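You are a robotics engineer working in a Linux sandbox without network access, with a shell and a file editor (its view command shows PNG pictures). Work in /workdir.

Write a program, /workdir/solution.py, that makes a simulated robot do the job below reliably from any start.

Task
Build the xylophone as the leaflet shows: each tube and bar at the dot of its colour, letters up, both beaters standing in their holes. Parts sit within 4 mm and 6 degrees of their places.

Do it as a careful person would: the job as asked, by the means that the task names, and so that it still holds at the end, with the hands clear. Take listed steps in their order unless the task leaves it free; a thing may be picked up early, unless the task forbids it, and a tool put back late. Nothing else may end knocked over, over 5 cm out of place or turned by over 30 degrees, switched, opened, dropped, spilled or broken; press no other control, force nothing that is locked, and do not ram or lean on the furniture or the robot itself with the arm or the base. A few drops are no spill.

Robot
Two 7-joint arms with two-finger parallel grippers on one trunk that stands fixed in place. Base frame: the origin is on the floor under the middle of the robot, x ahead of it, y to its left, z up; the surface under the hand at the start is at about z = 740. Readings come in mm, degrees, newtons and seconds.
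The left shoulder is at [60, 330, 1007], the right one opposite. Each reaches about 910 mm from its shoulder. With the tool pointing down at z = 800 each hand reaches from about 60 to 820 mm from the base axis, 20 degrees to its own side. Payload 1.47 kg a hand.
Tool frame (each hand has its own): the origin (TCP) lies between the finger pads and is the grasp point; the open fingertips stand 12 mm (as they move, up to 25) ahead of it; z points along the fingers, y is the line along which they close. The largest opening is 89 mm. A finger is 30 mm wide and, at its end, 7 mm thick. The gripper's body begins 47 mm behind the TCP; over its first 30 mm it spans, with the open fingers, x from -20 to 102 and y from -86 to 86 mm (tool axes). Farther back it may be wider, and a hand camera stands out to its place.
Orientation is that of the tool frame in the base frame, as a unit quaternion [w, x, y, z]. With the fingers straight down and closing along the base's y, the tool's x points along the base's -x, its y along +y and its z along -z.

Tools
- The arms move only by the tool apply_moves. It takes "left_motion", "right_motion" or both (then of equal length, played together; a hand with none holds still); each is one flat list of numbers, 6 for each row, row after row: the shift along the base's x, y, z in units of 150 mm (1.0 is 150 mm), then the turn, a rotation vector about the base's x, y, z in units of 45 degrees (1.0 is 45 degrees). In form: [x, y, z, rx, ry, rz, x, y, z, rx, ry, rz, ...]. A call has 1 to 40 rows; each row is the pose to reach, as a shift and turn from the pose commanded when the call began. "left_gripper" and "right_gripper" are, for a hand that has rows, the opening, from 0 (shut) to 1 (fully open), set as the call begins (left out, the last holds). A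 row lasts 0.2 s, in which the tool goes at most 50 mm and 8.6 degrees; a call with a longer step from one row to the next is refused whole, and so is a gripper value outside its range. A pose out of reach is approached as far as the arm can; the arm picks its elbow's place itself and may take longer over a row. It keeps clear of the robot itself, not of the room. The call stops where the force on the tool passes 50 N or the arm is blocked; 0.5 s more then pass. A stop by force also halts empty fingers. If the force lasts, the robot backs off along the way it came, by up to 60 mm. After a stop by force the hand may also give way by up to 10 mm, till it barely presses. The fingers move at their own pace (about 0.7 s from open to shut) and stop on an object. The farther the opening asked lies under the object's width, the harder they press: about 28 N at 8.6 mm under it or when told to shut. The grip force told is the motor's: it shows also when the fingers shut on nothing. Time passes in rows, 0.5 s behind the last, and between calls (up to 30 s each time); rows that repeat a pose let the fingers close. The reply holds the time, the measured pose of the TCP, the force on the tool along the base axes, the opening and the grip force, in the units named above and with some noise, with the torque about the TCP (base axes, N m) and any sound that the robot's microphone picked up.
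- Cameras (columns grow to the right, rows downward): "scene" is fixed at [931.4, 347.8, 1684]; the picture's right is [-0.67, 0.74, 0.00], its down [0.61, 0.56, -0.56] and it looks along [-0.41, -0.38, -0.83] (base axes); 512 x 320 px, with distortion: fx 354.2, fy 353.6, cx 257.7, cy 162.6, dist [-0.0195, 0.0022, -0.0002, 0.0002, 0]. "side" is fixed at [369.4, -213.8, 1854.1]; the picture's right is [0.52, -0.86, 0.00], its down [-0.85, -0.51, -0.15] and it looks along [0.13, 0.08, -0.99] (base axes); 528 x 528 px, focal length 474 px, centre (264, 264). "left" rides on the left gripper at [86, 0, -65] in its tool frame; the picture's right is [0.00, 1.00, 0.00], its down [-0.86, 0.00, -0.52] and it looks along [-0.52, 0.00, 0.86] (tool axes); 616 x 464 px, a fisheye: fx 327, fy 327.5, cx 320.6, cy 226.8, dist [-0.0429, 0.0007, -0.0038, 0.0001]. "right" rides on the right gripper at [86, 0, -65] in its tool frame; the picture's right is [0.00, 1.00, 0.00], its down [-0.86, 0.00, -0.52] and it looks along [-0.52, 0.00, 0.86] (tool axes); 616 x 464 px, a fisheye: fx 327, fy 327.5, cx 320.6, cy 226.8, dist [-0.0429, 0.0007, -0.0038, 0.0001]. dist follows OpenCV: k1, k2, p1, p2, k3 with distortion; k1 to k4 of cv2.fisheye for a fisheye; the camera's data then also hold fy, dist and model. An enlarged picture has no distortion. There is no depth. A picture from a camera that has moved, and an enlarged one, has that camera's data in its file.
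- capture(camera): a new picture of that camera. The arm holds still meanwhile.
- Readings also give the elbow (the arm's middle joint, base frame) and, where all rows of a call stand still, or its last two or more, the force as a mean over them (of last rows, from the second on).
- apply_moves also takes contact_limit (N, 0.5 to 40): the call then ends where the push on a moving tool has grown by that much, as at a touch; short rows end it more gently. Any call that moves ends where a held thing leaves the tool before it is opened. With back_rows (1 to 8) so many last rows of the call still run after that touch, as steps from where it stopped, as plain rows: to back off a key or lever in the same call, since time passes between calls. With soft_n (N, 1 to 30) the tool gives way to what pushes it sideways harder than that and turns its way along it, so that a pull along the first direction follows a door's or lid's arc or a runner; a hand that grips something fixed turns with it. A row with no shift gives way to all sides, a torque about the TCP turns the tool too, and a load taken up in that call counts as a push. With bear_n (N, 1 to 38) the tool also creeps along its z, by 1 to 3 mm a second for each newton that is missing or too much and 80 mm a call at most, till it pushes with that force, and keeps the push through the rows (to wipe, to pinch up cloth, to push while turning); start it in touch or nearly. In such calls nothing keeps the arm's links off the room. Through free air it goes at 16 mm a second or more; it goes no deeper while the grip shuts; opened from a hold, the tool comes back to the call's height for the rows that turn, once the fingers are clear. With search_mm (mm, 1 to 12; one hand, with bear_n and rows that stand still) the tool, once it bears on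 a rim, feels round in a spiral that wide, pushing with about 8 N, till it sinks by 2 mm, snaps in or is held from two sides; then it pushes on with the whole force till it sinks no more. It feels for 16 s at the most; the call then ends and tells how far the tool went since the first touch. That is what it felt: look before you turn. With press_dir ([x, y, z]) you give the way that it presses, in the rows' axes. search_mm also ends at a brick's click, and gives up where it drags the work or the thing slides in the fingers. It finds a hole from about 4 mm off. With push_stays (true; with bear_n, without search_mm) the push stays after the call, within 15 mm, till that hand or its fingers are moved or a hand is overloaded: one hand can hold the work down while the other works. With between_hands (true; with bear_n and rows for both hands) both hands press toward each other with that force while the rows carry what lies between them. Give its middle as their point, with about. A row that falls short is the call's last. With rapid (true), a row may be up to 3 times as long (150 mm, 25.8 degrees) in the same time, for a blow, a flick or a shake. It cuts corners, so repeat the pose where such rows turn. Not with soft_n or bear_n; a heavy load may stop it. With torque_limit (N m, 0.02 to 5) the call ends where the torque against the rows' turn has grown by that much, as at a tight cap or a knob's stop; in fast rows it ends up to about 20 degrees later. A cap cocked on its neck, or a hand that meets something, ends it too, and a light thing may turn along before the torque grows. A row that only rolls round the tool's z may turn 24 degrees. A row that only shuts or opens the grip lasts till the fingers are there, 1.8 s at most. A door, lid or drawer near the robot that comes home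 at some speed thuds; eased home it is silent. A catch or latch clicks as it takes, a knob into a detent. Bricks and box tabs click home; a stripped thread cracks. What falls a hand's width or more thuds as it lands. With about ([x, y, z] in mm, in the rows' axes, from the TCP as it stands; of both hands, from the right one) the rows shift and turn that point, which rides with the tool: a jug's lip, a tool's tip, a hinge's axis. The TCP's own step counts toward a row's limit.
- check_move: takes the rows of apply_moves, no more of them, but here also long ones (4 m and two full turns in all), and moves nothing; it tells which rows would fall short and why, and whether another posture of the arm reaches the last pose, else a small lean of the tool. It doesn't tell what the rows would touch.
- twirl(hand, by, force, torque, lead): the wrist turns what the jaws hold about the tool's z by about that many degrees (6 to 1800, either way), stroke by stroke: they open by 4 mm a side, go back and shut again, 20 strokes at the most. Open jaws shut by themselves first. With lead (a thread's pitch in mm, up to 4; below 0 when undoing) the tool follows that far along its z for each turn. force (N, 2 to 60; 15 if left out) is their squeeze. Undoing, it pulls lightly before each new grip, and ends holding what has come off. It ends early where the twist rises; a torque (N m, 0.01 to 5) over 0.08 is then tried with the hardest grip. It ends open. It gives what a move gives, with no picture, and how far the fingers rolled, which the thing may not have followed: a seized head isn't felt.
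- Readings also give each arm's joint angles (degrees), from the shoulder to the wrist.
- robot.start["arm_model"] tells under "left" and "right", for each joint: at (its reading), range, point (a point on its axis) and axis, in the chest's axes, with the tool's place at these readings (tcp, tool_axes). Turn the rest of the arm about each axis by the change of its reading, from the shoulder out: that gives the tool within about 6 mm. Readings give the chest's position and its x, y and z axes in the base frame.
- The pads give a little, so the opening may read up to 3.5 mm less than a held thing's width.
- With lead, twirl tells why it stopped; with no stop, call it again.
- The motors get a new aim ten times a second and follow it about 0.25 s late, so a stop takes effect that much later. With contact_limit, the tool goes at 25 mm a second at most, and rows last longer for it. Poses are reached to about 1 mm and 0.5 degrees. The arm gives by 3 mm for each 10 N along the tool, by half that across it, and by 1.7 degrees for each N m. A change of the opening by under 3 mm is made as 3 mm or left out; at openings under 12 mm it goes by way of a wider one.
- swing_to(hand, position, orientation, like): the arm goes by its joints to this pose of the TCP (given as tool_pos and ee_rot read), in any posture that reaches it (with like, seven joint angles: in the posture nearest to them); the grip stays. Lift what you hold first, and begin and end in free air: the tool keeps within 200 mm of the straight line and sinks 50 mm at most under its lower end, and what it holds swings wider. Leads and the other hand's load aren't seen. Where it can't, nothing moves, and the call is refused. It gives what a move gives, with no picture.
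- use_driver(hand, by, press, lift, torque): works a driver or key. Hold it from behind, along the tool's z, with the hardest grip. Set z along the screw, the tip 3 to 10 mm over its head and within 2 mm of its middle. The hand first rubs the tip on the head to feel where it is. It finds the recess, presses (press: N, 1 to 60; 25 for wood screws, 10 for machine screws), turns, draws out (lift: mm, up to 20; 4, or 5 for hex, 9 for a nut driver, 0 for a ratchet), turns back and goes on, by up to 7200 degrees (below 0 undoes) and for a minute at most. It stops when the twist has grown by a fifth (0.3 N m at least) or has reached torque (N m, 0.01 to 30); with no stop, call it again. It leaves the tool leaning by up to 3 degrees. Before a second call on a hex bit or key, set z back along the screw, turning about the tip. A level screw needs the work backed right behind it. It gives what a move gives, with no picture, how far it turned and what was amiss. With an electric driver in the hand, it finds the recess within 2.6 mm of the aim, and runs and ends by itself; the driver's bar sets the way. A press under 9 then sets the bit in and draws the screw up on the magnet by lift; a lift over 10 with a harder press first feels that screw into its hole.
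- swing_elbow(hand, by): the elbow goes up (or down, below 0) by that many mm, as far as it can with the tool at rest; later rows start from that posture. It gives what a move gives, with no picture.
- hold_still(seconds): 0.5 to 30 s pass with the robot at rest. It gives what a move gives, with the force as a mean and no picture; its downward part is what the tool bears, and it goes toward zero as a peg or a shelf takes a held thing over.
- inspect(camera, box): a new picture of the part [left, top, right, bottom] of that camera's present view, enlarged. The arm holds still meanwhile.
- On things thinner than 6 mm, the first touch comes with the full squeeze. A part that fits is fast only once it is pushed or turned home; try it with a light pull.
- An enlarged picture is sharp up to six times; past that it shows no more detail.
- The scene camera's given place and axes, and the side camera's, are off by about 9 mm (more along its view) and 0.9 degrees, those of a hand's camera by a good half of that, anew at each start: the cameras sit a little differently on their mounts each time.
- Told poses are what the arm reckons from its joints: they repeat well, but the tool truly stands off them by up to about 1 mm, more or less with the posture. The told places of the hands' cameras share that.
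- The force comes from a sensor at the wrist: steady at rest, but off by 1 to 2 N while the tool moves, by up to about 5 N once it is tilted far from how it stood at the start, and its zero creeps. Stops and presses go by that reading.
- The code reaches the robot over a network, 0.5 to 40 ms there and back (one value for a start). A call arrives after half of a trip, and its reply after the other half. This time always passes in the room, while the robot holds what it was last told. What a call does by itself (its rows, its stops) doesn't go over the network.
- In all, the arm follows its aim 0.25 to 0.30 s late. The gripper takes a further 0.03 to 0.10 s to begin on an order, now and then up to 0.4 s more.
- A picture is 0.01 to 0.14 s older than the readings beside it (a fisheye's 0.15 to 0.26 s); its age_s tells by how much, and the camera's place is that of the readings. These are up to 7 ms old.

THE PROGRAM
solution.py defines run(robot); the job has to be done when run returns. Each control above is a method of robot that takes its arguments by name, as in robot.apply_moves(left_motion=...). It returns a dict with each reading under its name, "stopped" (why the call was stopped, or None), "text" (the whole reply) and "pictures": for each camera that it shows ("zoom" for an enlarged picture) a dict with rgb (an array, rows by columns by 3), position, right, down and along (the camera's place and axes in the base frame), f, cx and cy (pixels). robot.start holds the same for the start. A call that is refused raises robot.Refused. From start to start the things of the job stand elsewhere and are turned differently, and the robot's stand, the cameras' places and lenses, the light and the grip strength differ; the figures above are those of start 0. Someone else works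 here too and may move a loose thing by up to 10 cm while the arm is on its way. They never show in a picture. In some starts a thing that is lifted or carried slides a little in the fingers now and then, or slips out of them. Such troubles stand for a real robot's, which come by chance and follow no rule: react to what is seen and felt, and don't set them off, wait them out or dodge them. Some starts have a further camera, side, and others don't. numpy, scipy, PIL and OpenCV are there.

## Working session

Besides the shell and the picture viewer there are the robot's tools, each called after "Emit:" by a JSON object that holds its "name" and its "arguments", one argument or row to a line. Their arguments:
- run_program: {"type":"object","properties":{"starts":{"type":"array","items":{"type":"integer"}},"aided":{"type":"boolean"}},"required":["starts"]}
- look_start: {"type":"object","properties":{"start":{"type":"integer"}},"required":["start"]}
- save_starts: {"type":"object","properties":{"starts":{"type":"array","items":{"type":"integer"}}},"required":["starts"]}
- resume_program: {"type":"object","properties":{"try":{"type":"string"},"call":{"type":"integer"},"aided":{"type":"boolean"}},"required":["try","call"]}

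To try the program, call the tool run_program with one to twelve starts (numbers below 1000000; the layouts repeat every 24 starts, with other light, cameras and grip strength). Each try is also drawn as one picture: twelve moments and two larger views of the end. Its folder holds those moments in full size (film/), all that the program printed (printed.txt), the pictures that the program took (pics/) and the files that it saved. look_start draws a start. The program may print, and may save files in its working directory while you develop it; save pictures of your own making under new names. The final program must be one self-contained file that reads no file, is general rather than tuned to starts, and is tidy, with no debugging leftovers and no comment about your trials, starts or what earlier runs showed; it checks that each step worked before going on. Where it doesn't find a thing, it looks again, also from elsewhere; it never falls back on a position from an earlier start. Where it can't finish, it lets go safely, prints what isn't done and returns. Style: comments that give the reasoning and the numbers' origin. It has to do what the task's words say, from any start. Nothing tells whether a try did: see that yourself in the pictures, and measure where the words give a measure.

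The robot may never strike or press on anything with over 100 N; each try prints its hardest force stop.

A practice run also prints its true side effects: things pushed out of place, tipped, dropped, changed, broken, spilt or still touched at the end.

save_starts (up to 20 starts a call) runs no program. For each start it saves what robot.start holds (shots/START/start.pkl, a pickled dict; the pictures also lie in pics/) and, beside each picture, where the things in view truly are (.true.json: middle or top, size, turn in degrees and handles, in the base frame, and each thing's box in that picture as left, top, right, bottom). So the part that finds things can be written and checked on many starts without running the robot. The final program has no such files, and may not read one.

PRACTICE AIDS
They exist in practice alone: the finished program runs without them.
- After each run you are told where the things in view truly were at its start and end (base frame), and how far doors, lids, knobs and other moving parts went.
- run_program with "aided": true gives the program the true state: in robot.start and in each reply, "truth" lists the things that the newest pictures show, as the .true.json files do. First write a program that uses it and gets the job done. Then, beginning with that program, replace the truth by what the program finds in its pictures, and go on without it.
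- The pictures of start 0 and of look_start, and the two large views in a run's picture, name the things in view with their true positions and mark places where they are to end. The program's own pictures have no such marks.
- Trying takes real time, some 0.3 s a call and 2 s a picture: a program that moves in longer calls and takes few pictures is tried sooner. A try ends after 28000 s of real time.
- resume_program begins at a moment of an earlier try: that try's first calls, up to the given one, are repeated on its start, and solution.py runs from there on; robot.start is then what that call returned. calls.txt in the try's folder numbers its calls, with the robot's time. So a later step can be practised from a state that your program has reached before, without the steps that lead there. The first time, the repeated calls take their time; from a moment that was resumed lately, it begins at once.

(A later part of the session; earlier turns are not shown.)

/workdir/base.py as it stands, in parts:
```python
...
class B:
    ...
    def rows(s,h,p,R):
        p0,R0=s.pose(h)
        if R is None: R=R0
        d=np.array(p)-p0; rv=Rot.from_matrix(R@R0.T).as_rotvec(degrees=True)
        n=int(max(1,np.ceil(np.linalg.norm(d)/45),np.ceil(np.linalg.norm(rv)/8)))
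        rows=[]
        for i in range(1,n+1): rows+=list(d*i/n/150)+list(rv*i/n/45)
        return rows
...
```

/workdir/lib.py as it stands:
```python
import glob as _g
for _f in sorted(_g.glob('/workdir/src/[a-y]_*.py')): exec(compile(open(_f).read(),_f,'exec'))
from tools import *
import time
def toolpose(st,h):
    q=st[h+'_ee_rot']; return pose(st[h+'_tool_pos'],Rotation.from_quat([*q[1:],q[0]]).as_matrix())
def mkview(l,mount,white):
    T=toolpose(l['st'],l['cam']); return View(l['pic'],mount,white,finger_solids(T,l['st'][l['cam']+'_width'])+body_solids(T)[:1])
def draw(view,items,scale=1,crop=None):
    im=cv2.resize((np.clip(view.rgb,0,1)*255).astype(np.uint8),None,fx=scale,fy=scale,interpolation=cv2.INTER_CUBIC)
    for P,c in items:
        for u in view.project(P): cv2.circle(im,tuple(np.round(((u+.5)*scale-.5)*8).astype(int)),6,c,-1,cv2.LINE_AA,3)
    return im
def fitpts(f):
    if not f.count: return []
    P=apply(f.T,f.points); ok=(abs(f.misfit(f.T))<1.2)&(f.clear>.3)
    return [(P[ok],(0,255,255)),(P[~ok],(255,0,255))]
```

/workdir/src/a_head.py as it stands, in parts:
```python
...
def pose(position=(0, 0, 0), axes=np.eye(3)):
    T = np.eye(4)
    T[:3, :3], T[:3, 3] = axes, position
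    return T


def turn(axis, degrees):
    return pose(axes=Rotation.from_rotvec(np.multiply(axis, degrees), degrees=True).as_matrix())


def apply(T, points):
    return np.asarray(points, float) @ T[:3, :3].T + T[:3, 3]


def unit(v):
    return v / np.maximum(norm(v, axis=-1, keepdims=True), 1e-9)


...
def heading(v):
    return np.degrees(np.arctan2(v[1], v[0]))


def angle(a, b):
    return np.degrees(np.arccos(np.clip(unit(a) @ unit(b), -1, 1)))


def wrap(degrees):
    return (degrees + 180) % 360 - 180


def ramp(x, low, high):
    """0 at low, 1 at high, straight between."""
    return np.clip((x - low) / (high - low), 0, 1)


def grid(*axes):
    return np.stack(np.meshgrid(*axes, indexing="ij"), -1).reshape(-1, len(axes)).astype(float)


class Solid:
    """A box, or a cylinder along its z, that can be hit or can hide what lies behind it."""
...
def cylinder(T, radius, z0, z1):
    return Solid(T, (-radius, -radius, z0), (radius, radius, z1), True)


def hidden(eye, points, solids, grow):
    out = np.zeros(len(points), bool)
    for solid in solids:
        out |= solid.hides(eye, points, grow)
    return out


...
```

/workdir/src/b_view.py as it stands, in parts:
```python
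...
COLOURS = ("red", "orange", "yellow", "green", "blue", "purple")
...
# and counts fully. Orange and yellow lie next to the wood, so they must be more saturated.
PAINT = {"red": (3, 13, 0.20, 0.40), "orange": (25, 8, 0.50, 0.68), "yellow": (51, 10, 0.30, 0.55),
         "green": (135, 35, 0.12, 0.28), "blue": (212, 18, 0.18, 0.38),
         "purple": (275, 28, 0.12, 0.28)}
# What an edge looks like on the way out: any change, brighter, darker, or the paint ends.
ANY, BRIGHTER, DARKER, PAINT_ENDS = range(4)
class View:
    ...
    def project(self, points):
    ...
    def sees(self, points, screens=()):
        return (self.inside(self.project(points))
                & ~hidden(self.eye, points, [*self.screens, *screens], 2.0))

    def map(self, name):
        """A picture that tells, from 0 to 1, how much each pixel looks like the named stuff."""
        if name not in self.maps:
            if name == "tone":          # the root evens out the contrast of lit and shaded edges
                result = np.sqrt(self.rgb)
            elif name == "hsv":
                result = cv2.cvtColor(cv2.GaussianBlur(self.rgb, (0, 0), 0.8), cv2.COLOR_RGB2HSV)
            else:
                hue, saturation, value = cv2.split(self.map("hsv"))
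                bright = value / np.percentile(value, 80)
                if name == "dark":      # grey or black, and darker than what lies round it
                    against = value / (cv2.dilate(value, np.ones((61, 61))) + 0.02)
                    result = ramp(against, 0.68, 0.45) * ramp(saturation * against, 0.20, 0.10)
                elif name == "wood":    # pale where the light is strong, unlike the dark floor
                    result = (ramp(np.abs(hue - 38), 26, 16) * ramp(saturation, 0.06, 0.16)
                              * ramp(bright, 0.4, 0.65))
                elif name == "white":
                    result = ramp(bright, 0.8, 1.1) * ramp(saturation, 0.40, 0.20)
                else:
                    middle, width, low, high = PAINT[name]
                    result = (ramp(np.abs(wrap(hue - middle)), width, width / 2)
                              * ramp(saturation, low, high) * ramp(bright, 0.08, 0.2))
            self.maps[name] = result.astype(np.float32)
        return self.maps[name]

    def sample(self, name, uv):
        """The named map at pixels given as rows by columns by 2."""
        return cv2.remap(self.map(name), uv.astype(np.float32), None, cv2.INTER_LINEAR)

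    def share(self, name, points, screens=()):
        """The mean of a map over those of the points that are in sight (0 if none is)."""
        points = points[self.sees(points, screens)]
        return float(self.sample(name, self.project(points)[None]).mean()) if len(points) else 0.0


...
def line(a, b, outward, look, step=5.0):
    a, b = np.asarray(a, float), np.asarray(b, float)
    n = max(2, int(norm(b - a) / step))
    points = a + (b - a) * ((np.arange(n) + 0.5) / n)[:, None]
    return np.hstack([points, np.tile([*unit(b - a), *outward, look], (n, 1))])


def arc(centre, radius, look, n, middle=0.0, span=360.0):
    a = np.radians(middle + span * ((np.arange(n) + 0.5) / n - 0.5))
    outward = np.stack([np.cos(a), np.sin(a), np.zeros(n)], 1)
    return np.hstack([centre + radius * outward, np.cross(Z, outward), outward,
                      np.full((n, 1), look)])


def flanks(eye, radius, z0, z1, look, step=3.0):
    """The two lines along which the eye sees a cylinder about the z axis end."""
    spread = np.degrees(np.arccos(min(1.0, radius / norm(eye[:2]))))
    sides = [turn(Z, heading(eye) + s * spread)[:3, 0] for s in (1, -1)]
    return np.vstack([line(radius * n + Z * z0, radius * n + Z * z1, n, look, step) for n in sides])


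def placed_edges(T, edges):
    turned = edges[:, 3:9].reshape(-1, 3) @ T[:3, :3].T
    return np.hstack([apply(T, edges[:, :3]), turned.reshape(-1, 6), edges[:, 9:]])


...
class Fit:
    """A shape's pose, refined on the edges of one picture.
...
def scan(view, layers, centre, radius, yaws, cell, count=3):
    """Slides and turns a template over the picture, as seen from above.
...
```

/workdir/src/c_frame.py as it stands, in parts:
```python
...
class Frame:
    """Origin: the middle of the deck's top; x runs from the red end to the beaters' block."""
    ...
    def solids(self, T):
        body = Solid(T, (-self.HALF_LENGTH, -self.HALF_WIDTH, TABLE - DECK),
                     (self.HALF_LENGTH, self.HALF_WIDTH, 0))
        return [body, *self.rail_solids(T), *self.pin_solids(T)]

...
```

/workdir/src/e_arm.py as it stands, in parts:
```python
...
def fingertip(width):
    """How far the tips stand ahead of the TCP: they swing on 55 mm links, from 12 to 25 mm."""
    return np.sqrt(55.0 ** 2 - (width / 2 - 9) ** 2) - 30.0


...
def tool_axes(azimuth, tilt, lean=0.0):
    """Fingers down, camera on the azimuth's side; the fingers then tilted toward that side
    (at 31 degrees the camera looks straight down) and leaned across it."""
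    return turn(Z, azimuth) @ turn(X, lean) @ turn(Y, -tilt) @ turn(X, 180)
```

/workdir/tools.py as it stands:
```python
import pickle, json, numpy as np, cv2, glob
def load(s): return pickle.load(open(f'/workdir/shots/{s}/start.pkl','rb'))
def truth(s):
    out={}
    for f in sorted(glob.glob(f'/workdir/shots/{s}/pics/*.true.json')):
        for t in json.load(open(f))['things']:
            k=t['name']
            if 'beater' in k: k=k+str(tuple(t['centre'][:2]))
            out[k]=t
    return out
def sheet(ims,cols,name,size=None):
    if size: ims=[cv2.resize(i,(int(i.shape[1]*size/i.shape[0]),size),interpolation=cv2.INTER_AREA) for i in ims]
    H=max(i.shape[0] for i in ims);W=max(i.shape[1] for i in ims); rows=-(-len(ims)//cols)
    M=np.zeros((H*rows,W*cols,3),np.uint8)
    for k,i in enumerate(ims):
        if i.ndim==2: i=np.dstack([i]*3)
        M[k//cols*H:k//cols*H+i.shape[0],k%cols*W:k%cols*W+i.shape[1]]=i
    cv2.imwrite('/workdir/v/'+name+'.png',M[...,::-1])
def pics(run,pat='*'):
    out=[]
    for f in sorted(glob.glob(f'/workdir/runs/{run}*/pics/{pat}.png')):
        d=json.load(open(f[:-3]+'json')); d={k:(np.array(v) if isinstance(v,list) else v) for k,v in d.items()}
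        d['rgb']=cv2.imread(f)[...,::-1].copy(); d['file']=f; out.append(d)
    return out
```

```bash
cd /workdir; cat > t3.py <<'E'
from lib import *
cal=pickle.load(open('cal.pkl','rb')); rows={}
for s in (1,3,10,13,14,20):
    L=pickle.load(open(f'runs/007_start{s}/log.pkl','rb')); tr={t['name']:t for t in L[-1]['truth']}; L=L[:-1]
    for l in L:
        m,w,F=cal[s,l['cam']]; v=mkview(l,m,w); scr=Frame().solids(F)
        def add(k,P,scr=scr):
            P=P[v.sees(P,scr)]
            if len(P) and norm(P[0]-v.eye)<520: rows.setdefault(k,[]).append(v.sample('hsv',v.project(P)[None])[0])
        for c in COLOURS:
            t=tr[c+' bar']; T=pose(t['centre'])@turn(Z,t['yaw'])
            if l['cam']=='right': add(c+' bar',apply(T,grid([-8,8],[-60,-25,25,60],[7])))
            t=tr[c+' resonator']; T=pose([*t['centre'][:2],t['foot_top_z'][1]])
            if l['cam']=='left' and l['tag']!='cal':
                add(c+' top',apply(T,arc(0*X,14,0,12)[:,:3]))
                d=unit((v.eye-T[:3,3])*[1,1,0])
                if angle(v.eye-T[:3,3],Z)>22: add(c+' side',apply(T,[d*13-Z*z for z in(25,30,35)]))
        add('deck',apply(F,grid(np.arange(-160,115,23),[-22,22],[0])),[])
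        if 'bar board' in tr and l['cam']=='right':
            t=tr['bar board']; add('board',apply(pose(t['centre'])@turn(Z,t['yaw']),grid([-70,70],[-116,-58,0,58,116],[-1])))
for k in sorted(rows):
    r=np.vstack(rows[k])
    if 'red' in k: r[:,0]=wrap(r[:,0])
    print(k.ljust(12),len(r),*[np.round(np.percentile(r[:,i],[3,15,50,85,97]),2 if i else 0) for i in range(3)])
E
python3 t3.py
```

```text
blue bar     260 [216. 216. 218. 220. 221.] [0.32 0.47 0.56 0.63 0.68] [0.29 0.44 0.59 0.71 0.78]
blue side    15 [ 23.  29. 206. 227. 268.] [0.07 0.17 0.32 0.44 0.47] [0.11 0.13 0.15 0.19 0.26]
blue top     132 [210. 211. 213. 218. 220.] [0.37 0.55 0.66 0.74 0.8 ] [0.36 0.44 0.7  0.79 0.88]
board        150 [ 30.  34.  36.  37. 248.] [0.28 0.32 0.37 0.46 0.56] [0.19 0.36 0.51 0.64 0.75]
deck         1589 [30. 33. 35. 37. 38.] [0.11 0.22 0.31 0.4  0.5 ] [0.38 0.59 0.78 0.86 0.95]
green bar    280 [124. 129. 130. 134. 137.] [0.21 0.3  0.44 0.49 0.53] [0.29 0.39 0.53 0.64 0.71]
green side   21 [ 60.  70.  84. 113. 120.] [0.52 0.55 0.6  0.7  0.71] [0.14 0.17 0.23 0.42 0.45]
green top    165 [120. 130. 134. 139. 140.] [0.25 0.32 0.43 0.52 0.61] [0.41 0.5  0.69 0.85 0.89]
orange bar   197 [25. 29. 30. 31. 32.] [0.49 0.65 0.75 0.82 0.85] [0.46 0.59 0.75 0.8  0.86]
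orange side  30 [18. 19. 20. 25. 27.] [0.75 0.85 0.93 0.98 0.99] [0.31 0.42 0.46 0.76 0.81]
orange top   159 [26. 27. 32. 34. 39.] [0.24 0.48 0.73 0.87 0.92] [0.56 0.6  0.76 0.96 0.97]
purple bar   268 [270. 271. 273. 274. 277.] [0.32 0.4  0.47 0.51 0.53] [0.38 0.45 0.59 0.67 0.76]
purple side  24 [ 22. 263. 271. 279. 343.] [0.22 0.32 0.45 0.6  0.66] [0.13 0.15 0.18 0.3  0.32]
purple top   208 [270. 272. 274. 277. 281.] [0.21 0.35 0.45 0.6  0.65] [0.26 0.39 0.74 0.97 1.02]
red bar      270 [-2.  3.  5.  6.  7.] [0.29 0.4  0.64 0.73 0.77] [0.33 0.48 0.66 0.76 0.84]
red side     27 [ 6.  7.  9. 12. 13.] [0.78 0.81 0.91 0.94 0.95] [0.34 0.45 0.53 0.63 0.68]
red top      204 [3. 4. 5. 7. 9.] [0.35 0.45 0.64 0.79 0.82] [0.52 0.61 0.78 0.91 0.96]
yellow bar   212 [44. 46. 48. 50. 51.] [0.52 0.58 0.71 0.77 0.8 ] [0.38 0.5  0.69 0.8  0.85]
yellow side  15 [37. 38. 39. 41. 43.] [0.63 0.71 0.81 0.94 0.95] [0.37 0.4  0.47 0.51 0.54]
yellow top   216 [ 46.  48.  55. 190. 228.] [0.02 0.04 0.21 0.62 0.82] [0.52 0.83 0.97 1.   1.03]
```

```bash
cd /workdir; python3 - <<'E'
s=open('src/b_view.py').read()
a=s.index('PAINT = {'); b=s.index('# What an edge')
s=s[:a]+'''PAINT = {"red": (3, 15, 0.15, 0.35), "orange": (26, 13, 0.45, 0.62), "yellow": (51, 14, 0.22, 0.48),
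         "green": (130, 40, 0.10, 0.25), "blue": (215, 20, 0.16, 0.32),
         "purple": (275, 28, 0.12, 0.28)}
'''+s[b:]
s=s.replace("* ramp(bright, 0.4, 0.65))\n","* ramp(bright, 0.4, 0.65))\n                    result = np.maximum(result, 0.7 * ramp(value, 0.90, 0.97))\n")
open('src/b_view.py','w').write(s)
E
cat > src/d_parts.py <<'E'

# ---------------------------------------------------------------- the parts

def ring(radius, z, n=12):
    return arc(Z * z, radius, ANY, n)[:, :3]


def rim(eye, radius, z, face, n):
    """The edge where a cylinder about z meets its end face, which looks up (1) or down (-1)."""
    edges = arc(Z * z, radius, PAINT_ENDS, n)
    to_eye = eye - edges[:, :3]
    wall_seen, face_seen = (to_eye * edges[:, 6:9]).sum(1) > 0, to_eye[:, 2] * face > 0
    edges[wall_seen & face_seen, 9] = ANY
    edges[wall_seen != face_seen, 8] = face
    return edges[wall_seen | face_seen]


class Part:
    """What tubes, bars and beaters have in common.

    T is the pose last seen, None if unknown; the part's z points up when it is built in.
    rests(level) lists the ways it can rest on a level surface, the most useful first, each as
    its pose at x = y = yaw = 0. grips() lists ways to hold it, as (its pose in the tool's
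    frame, cost). A turn by any of its spins about its z changes nothing.
    """

    T = None
    seated = False
    spins = range(0, 360, 15)

    def template(self, rest):
        """Its stuff where it shows from above, and none of it round about."""
        on, off = self.outline(rest)
        return [(self.stuff, apply(rest, on), 1.0), (self.stuff, apply(rest, off), -0.7)]

    def likeness(self, view, T, screens):
        """How much its surface, as far as it is in sight, looks like its stuff."""
        skin = self.skin(apply(inv(T), view.eye))
        skin = apply(T, skin[~hidden(apply(inv(T), view.eye), skin, self.solids(np.eye(4)), -0.5)])
        own = view.share(self.stuff, skin, screens)
        return own - max(view.share(c, skin, screens) for c in COLOURS if c != self.stuff)


class Tube(Part):
    """Origin: the middle of its open top. It hangs in its hole by the collar."""

    LENGTHS = (86.0, 77.0, 68.0, 57.0, 51.0, 43.0)
    COLLAR, COLLAR_HEIGHT, BODY, BORE = 16.5, 13.5, 13.25, 11.4     # radii, but for the height
    width = 33.0

    def __init__(self, slot):
        self.slot, self.length = slot, self.LENGTHS[slot]
        self.paint = self.stuff = COLOURS[slot]
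        self.name = f"{self.paint} tube"
        self.place = pose((Frame.SLOT_X[slot], 0, self.COLLAR_HEIGHT))
        self.travel = self.length - self.COLLAR_HEIGHT      # from first touch to home
        self.leads = np.array([[0, 0, -self.length]])       # the points that enter first

    def solids(self, T):
        return [cylinder(T, self.COLLAR, -self.COLLAR_HEIGHT, 0),
                cylinder(T, self.BODY, -self.length, -self.COLLAR_HEIGHT)]

    def edges(self, eye):
        edges = [rim(eye, self.COLLAR, 0, 1, 48), rim(eye, self.BODY, -self.length, -1, 48),
                 flanks(eye, self.COLLAR, -self.COLLAR_HEIGHT, 0, PAINT_ENDS),
                 flanks(eye, self.BODY, -self.length, -self.COLLAR_HEIGHT, PAINT_ENDS, 2.5)]
        if eye[2] > 0.15 * norm(eye):
            edges.append(arc(0 * Z, self.BORE, BRIGHTER, 36))
        edges = np.vstack(edges)
        return edges[~hidden(eye, edges[:, :3] + edges[:, 6:9] * 0.5, self.solids(np.eye(4)), -0.1)]

    def skin(self, eye):
        return np.vstack([ring(14, 0), ring(self.COLLAR, -7), ring(self.BODY, -self.length / 2 - 5),
                          ring(self.BODY, 6 - self.length)])

    def outline(self, rest):
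        if rest[2, 2] > 0.5:
            return ring(14, 0), np.vstack([ring(21, 0), ring(5, 0, 4)])
        if rest[2, 2] < -0.5:
            return np.vstack([ring(9, -self.length), ring(14, -7)]), ring(22, -self.length)
        z = np.linspace(-self.length + 4, -4, 6)
        return (np.vstack([grid([0], [-9, 0, 9], z), grid([0], [-15, 15], [-4, -9])]),
                np.vstack([grid([0], [-21, 21], z), grid([0], [-17, 17], z[:2]),
                           grid([0], [-8, 0, 8], [7, -self.length - 7])]))

    def rests(self, level):
        slant = np.degrees((self.COLLAR - self.BODY) / self.travel)
        return [pose(Z * (level + self.length)),
                pose((self.length / 2, 0, level + self.COLLAR + 1)) @ turn(Y, 90 - slant),
                pose(Z * level) @ turn(X, 180)]

    def grips(self):
        # By the collar, at the pads' ends. Steep tilts serve for a tube that lies or is upended.
        grips = [(pose(Z * z) @ inv(tool_axes(0, tilt)), cost) for tilt, z, cost in
                 ((31, 14, 0), (40, 14, 0.3), (22, 13, 0.3), (48, 15, 1), (10, 12, 1.2),
                  (62, 15, 2.5), (72, 15, 3), (90, 15, 6))]
        body = pose(Z * (self.length - 9))
        return grips + [(pose(Z * 15) @ inv(tool_axes(0, tilt)) @ body, 8) for tilt in (115, 135)]


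class Bar(Part):
    """Origin: the middle of the face with the letter; y runs along the bar."""

    LENGTHS = (190.0, 179.0, 169.0, 155.0, 147.0, 134.0)
    THICK, HOLE = 14.0, 3.6
    width = 32.0
    spins = (0, 180)
    travel = Frame.PIN_TOP - Frame.RAIL_TOP

    def __init__(self, slot):
        self.slot, self.length = slot, self.LENGTHS[slot]
        self.paint = self.stuff = COLOURS[slot]
        self.name = f"{self.paint} bar"
        self.place = pose((Frame.SLOT_X[slot], 0, Frame.RAIL_TOP + self.THICK))
        self.leads = grid([0], Frame.PIN_Y[slot] * np.array([1, -1]), [-self.THICK])
        self.middle = -Z * self.THICK / 2
        self.half = np.array([self.width, self.length, self.THICK]) / 2

    def solids(self, T):
        return [Solid(T, self.middle - self.half, self.middle + self.half)]

    def edges(self, eye):
        faces = [s * axis for axis in (X, Y, Z) for s in (1, -1)]
        # How wide each face looks, in mm. The far edge of a mere sliver can't be told apart.
        shown = [(unit(eye - self.middle - n * self.half) @ n) * (self.width if n[2] else self.THICK)
                 for n in faces]
        edges = []
        for (a, wide_a), (b, wide_b) in itertools.combinations(zip(faces, shown), 2):
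            if a @ b == 0 and max(wide_a, wide_b) > 4:
                corner, along = self.middle + (a + b) * self.half, np.cross(a, b) * self.half
                if min(wide_a, wide_b) > 0:
                    outward, look = (b if wide_a > wide_b else a), ANY
                else:
                    outward, look = a + b, PAINT_ENDS
                edges.append(line(corner - along * 0.95, corner + along * 0.95, outward, look,
                                  4 if along[1] else 2.5))
        for z, wide in ((0, shown[4]), (-self.THICK, shown[5])):
            if wide > 8:
                edges += [arc((0, y, z), self.HOLE, BRIGHTER, 14) for y in self.leads[:, 1]]
        return np.vstack(edges)

    def skin(self, eye):
        y = np.array([-0.45, -0.36, -0.17, 0.17, 0.36, 0.45]) * self.length
        return np.vstack([grid([-10, 10], y, [0, -self.THICK]), grid([-16, 16], y[::2], [-7])])

    def outline(self, rest):
        y = np.array([-0.46, -0.36, -0.17, 0.17, 0.36, 0.46]) * self.length
        ends = np.array([-1, 1]) * (self.length / 2 + 8)
        if abs(rest[2, 2]) > 0.5:
            return (grid([-11, 11], y, [0]),
                    np.vstack([grid([-24, 24], y, [0]), grid([-10, 0, 10], ends, [0])]))
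        return (grid([16], y, [-4, -10]),
                np.vstack([grid([16], y, [8, -22]), grid([16], ends, [-4, -7, -10])]))

    def rests(self, level):
        return [pose(Z * (level + self.THICK)), pose((-7, 0, level + 16)) @ turn(Y, -90)]

    def letter_shows(self, view, T, z, screens):
        """Whether the face at z, by its middle, has marks much paler than its paint."""
        centre = apply(T, grid(np.arange(-7, 8), np.arange(-7, 8), [z]))
        centre = centre[view.sees(centre, screens)]
        if len(centre) < 120:
            return None
        saturation = view.sample("hsv", view.project(centre)[None])[0, :, 1]
        return bool(np.percentile(saturation, 6) < 0.65 * np.percentile(saturation, 85))

    def grips(self):
        # Across its width, tilted along it. A lean across it gains reach; the pads then pinch
        # two opposite edges, and friction keeps the bar from rolling.
        grips = []
        for tilt, lean, depth, along in itertools.product(
                (31, 44, 16, 0), (0, 6, -6, 12, -12, 18, -18, 24, -24), (14, 10), (0, -22, 22)):
            # depth: how far the fingers' lowest corner goes below the bar's top, at no lean
            sine, cosine = np.sin(np.radians(tilt)), np.cos(np.radians(tilt))
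            hand = (pose(self.middle + Y * along) @ turn(Z, 90) @ turn(X, lean)
                    @ pose(Z * (7 - depth + 15 * sine + fingertip(self.width) * cosine))
                    @ pose(-X * 14 * sine) @ tool_axes(0, tilt))
            cost = abs(tilt - 31) / 30 + abs(lean) / 5 + (14 - depth) / 4 + abs(along) / 40
            grips.append((inv(hand), cost))
        return grips


class Beater(Part):
    """Origin: the middle of its ball."""

    BALL, SHAFT, length = 12.0, 3.5, 173.0          # two radii, and from the origin to the tip
    width = 24.0
    travel = 40.0
    paint, stuff = None, "dark"

    def __init__(self, slot):
        self.slot, self.name = slot, f"beater {slot + 1}"
        self.place = pose(Frame.SOCKETS[slot] + Z * (self.length - self.travel))
        self.leads = np.array([[0, 0, -self.length]])

    def solids(self, T):
        return [cylinder(T, self.BALL, -8, 8), cylinder(T, 9, -self.BALL, self.BALL),
                cylinder(T, self.SHAFT, -self.length, -self.BALL)]

    def facing(self, eye):
        return turn(Z, heading(eye)) @ turn(Y, angle(Z, eye))

    def edges(self, eye):
        seen = self.BALL / norm(eye)
        ball = arc(Z * self.BALL * seen, self.BALL * np.sqrt(1 - seen ** 2), BRIGHTER, 40)
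        shaft = np.vstack([flanks(eye, self.SHAFT, -self.length, -self.BALL, ANY, 4),
                           arc(-Z * self.length, self.SHAFT, ANY, 10, heading(eye), 130)])
        shaft[-10:, 8] = -1
        shaft = shaft[np.cos(np.arcsin(1.1 * seen)) > unit(shaft[:, :3] - eye) @ unit(-eye)]
        return np.vstack([placed_edges(self.facing(eye), ball), shaft])

    def skin(self, eye):
        return apply(self.facing(eye), ring(9, 8)) * 1.3

    def outline(self, rest):
        level = pose(axes=rest[:3, :3].T)
        return apply(level, np.vstack([ring(9, 0), ring(4, 0, 4)])), apply(level, ring(17, 0))

    def template(self, rest):
        layers = super().template(rest)
        if rest[2, 2] < 0.5:
            z = np.arange(-20, -self.length, -15)
            layers += [("orange", apply(rest, grid([0], [0], z)), 1.0),
                       ("orange", apply(rest, grid([0], [-8, 8], z)), -1.0)]
        return layers

    def rests(self, level):
        return [pose(Z * (level + self.length)), pose(Z * (level + self.BALL)) @ turn(Y, 87.2)]

    def grips(self):
        # By the ball. At tilts of 35 to 60 degrees it would hide the tip from the camera.
        return [(pose(Z * z) @ inv(tool_axes(0, tilt)), cost) for tilt, z, cost in
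                ((24, 12, 0), (31, 12, 0.3), (12, 12, 0.6), (68, 13, 2), (72, 17, 3))]


def recognise(view, part, rest, centre, radius, screens):
    """Fits of the part, resting that way near the centre, each with a mark from 0 to 1."""
    upright = isinstance(part, Bar) is False and abs(rest[2, 2]) > 0.9
    yaws = [0] if upright else np.arange(0, 180 if isinstance(part, Bar) else 360, 6)
    marked = []
    for score, x, y, yaw in scan(view, part.template(rest), centre, radius, yaws, 2.5 if upright else 3, 4):
        if score > 0.25:
            guess = pose((x, y, 0)) @ turn(Z, yaw) @ rest
            slack = [8, 8, 6, 2, 2, 2] if upright else [8, 8, 8, 12, 12, 8]
            fit = Fit(view, part, guess, slack, 5, screens)
            fit = Fit(view, part, fit.T, slack, 2.5, screens)
            marked.append((fit.support, part.likeness(view, fit.T, screens), score, fit))
    return marked

E
cat > t4.py <<'E'
from lib import *
import sys
cal=pickle.load(open('cal.pkl','rb')); ims=[]
cal[1,'right']=(np.array([.9,2.6,.1,0,-.2,1]),)+cal[1,'right'][1:]
for s in (1,3,10,13,14,20):
    L=pickle.load(open(f'runs/007_start{s}/log.pkl','rb')); trl=L[-1]['truth']; tr={t['name']:t for t in trl}; L=L[:-1]
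    for l in L:
        if l['tag']!=sys.argv[1]: continue
        m,w,F=cal[s,l['cam']]; v=mkview(l,m,w); scr=Frame().solids(F); items=[]; out=[]; t0=time.time()
        parts=[Bar(i) for i in range(6)] if l['cam']=='right' else [Tube(i) for i in range(6)]+[Beater(0)]
        for p in parts:
            r=recognise(v,p,p.rests(750 if l['cam']=='right' else 743)[0],(620,-300 if l['cam']=='right' else 250),280,scr)
            r.sort(key=lambda a:-a[0]*min(1,max(0,a[1])*2.5)-.01*a[0])
            if not r: out.append(p.name[:3]+' none'); continue
            f=r[0][3]; items+=fitpts(f)
            if isinstance(p,Beater): t=min([t for t in trl if 'beater' in t['name']],key=lambda t:norm(f.T[:2,3]-t['centre'][:2])); c=[*t['centre'][:2],918]; items+=fitpts(r[1][3])
            elif isinstance(p,Tube): t=tr[p.paint+' resonator']; c=[*t['centre'][:2],t['foot_top_z'][1]]
            else: t=tr[p.name]; c=np.array(t['centre'])+7*f.T[:3,2]
            o=[a for a in r if norm(a[3].T[:3,3]-f.T[:3,3])>12]
            out.append(f"{p.name[:3]} {r[0][0]:.2f},{r[0][1]:.2f} {np.round(f.T[:3,3]-c).astype(int)} t{angle(f.T[:3,2],Z):.0f}"+(f"/{t['tilt']}" if t['tilt'] else '')+(f" ({o[0][0]:.2f},{o[0][1]:.2f})" if o else '')+(' NOLETTER' if isinstance(p,Bar) and not p.letter_shows(v,f.T,0,scr) else ''))
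        print(s,'|'.join(out),round(time.time()-t0,1)); ims.append(draw(v,items))
sheet(ims,3,'a')
E
python3 t4.py supply
```

```text
1 red 0.99,0.75 [3 0 0] t3 (0.60,0.60)|ora 0.94,0.38 [-220  281   -1] t29/13 (0.73,0.97) NOLETTER|yel 0.95,0.79 [2 1 1] t2 (0.65,0.65)|gre 0.99,0.62 [ 2 -1  4] t6 (0.58,0.57)|blu 0.97,0.83 [2 0 0] t3 (0.56,0.66)|pur 0.96,0.76 [ 3 -2  3] t2 (0.53,0.61) 1.9
1 red 0.79,0.31 [0 1 1] t1|ora 0.90,1.00 [-2 -1 -8] t1 (0.40,0.64)|yel 0.76,0.48 [0 2 2] t1|gre 0.89,0.73 [1 1 1] t2 (0.37,-0.16)|blu 0.92,0.70 [-3  2 -7] t1 (0.31,0.75)|pur 0.79,0.56 [ 0  0 -2] t1|bea 0.91,0.54 [ 5  1 -9] t1 (0.90,0.86) 1.6
3 red 0.91,0.84 [-1 -2  0] t1 (0.62,0.69)|ora 0.91,0.99 [ 2 -3 -6] t5/6 (0.71,0.87)|yel 0.79,0.90 [-1  2  1] t5 (0.70,0.78)|gre 0.88,0.68 [-1 -2 -1] t3 (0.60,0.50)|blu 0.88,0.86 [-1  2  2] t7 (0.58,0.67)|pur 0.87,0.76 [-2 -1  7] t10/6 (0.57,0.56) 1.9
3 red 1.00,0.85 [ 0 -1 -1] t4|ora 0.52,0.57 [ -49 -211    3] t3 (0.32,0.84)|yel 0.81,0.38 [0 0 1] t1|gre 1.00,0.84 [ 0 -1 -1] t0|blu 0.93,0.37 [ 0 -1 -5] t1 (0.38,0.72)|pur 0.96,0.51 [ 0 -1  1] t1|bea 0.91,0.61 [ 3 -4 -5] t1 (0.91,0.27) 1.3
10 red 0.91,0.87 [1 2 2] t3 (0.61,0.75)|ora 0.59,0.89 [-3  2  1] t1/27 (0.48,0.72)|yel 0.90,0.82 [1 1 5] t5 (0.62,0.61)|gre 0.87,0.82 [0 2 2] t5 (0.57,0.64)|blu 0.87,0.89 [0 1 2] t5 (0.54,0.73)|pur 0.88,0.82 [1 2 2] t4 (0.52,0.72) 1.8
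10 red 0.92,0.31 [0 1 1] t1 (0.51,0.10)|ora 0.28,0.16 [150 104   6] t1 (0.00,0.00)|yel 0.90,0.16 [-1  2  3] t2 (0.43,0.09)|gre 1.00,0.86 [1 1 1] t1|blu 0.91,0.76 [0 1 1] t0 (0.41,0.73)|pur 0.97,0.55 [0 1 3] t2 (0.44,-0.14)|bea 0.93,0.55 [ 4  3 -3] t1/2 (0.86,0.61) 1.7
13 red 0.89,0.83 [-1  1  4] t4 (0.61,0.77)|ora 0.78,0.97 [-4  1  4] t29 (0.58,0.80)|yel 0.89,1.00 [-1 -2  0] t6 (0.63,0.79)|gre 0.79,0.80 [0 0 2] t2 (0.60,0.74)|blu 0.88,0.83 [ 0 -2 -2] t6 (0.53,0.55)|pur 0.82,0.81 [ 0 -1  0] t2 (0.54,0.54) 2.0
13 red 0.66,0.31 [ 3  2 -8] t2 (0.17,0.05)|ora 0.90,0.90 [0 1 1] t2 (0.34,0.63)|yel 0.73,0.32 [  5  -2 -10] t1 (0.15,0.11)|gre 0.84,0.90 [-1  1  3] t1|blu 0.87,0.84 [-1  1  3] t2 (0.34,0.45)|pur 0.82,0.87 [ 1 -1 -3] t2 (0.33,0.20)|bea 0.45,0.33 [-322   45   -4] t1/2 (0.35,0.62) 1.9
14 red 0.90,0.80 [ 1  1 -3] t3 (0.61,0.61)|ora 0.83,1.00 [-16 101  -4] t4/6 (0.70,0.89)|yel 0.95,0.98 [-1  0  0] t7 (0.65,0.74)|gre 0.91,0.67 [ 2  1 -4] t5 (0.59,0.49)|blu 0.99,0.79 [1 1 2] t1 (0.57,0.50)|pur 0.85,0.77 [ 1  1 -1] t2 (0.52,0.47) 2.0
14 red 0.67,0.69 [  3   8 -11] t1 (0.27,0.24)|ora 0.46,0.52 [5 2 3] t3 (0.16,0.41)|yel 0.68,0.58 [1 2 0] t1|gre 0.67,0.23 [-1  2 -6] t3|blu 0.22,0.15 [  3 -13   2] t1|pur 0.81,0.90 [2 1 2] t3|bea 0.47,0.74 [-246 -199    0] t1 (0.46,0.76) 1.4
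20 red 0.92,0.77 [ 0 -1  1] t1 (0.72,0.78)|ora 0.77,0.98 [-6 -1  7] t32 (0.59,0.92)|yel 1.00,0.99 [-1 -1  0] t1 (0.62,0.85)|gre 0.86,0.70 [-3  0  7] t3 (0.59,0.57)|blu 0.94,0.94 [-1 -1  3] t2 (0.58,0.82)|pur 0.76,0.80 [ 0 -2  0] t4 (0.46,0.63) 2.0
20 red 0.78,0.99 [0 0 3] t2|ora 0.89,0.99 [ -1  -6 -12] t2 (0.50,0.60)|yel 0.82,0.20 [  3  -5 -10] t3|gre 0.79,0.44 [ 0  1 -2] t2|blu 0.94,0.51 [ 0 -1 -4] t1 (0.45,0.46)|pur 0.76,0.78 [ 2 -2 -5] t2 (0.27,0.35)|bea 0.86,0.79 [ 11 -10 -11] t1 (0.47,0.63) 1.6
```

```bash
cd /workdir; ls; wc -l src/*.py *.py
```

```text
G.pkl
base.py
cal.pkl
cam.py
camb.py
geo.py
kin.py
lib.py
pics
runs
shots
solution.py
src
start0
t1.py
t2.py
t3.py
t4.py
tools.py
v
  137 src/a_head.py
  239 src/b_view.py
  111 src/c_frame.py
  249 src/d_parts.py
   36 src/e_arm.py
   67 base.py
   18 cam.py
   17 camb.py
   65 geo.py
   37 kin.py
   17 lib.py
  119 solution.py
   15 t1.py
    8 t2.py
   24 t3.py
   22 t4.py
   24 tools.py
 1205 total
```

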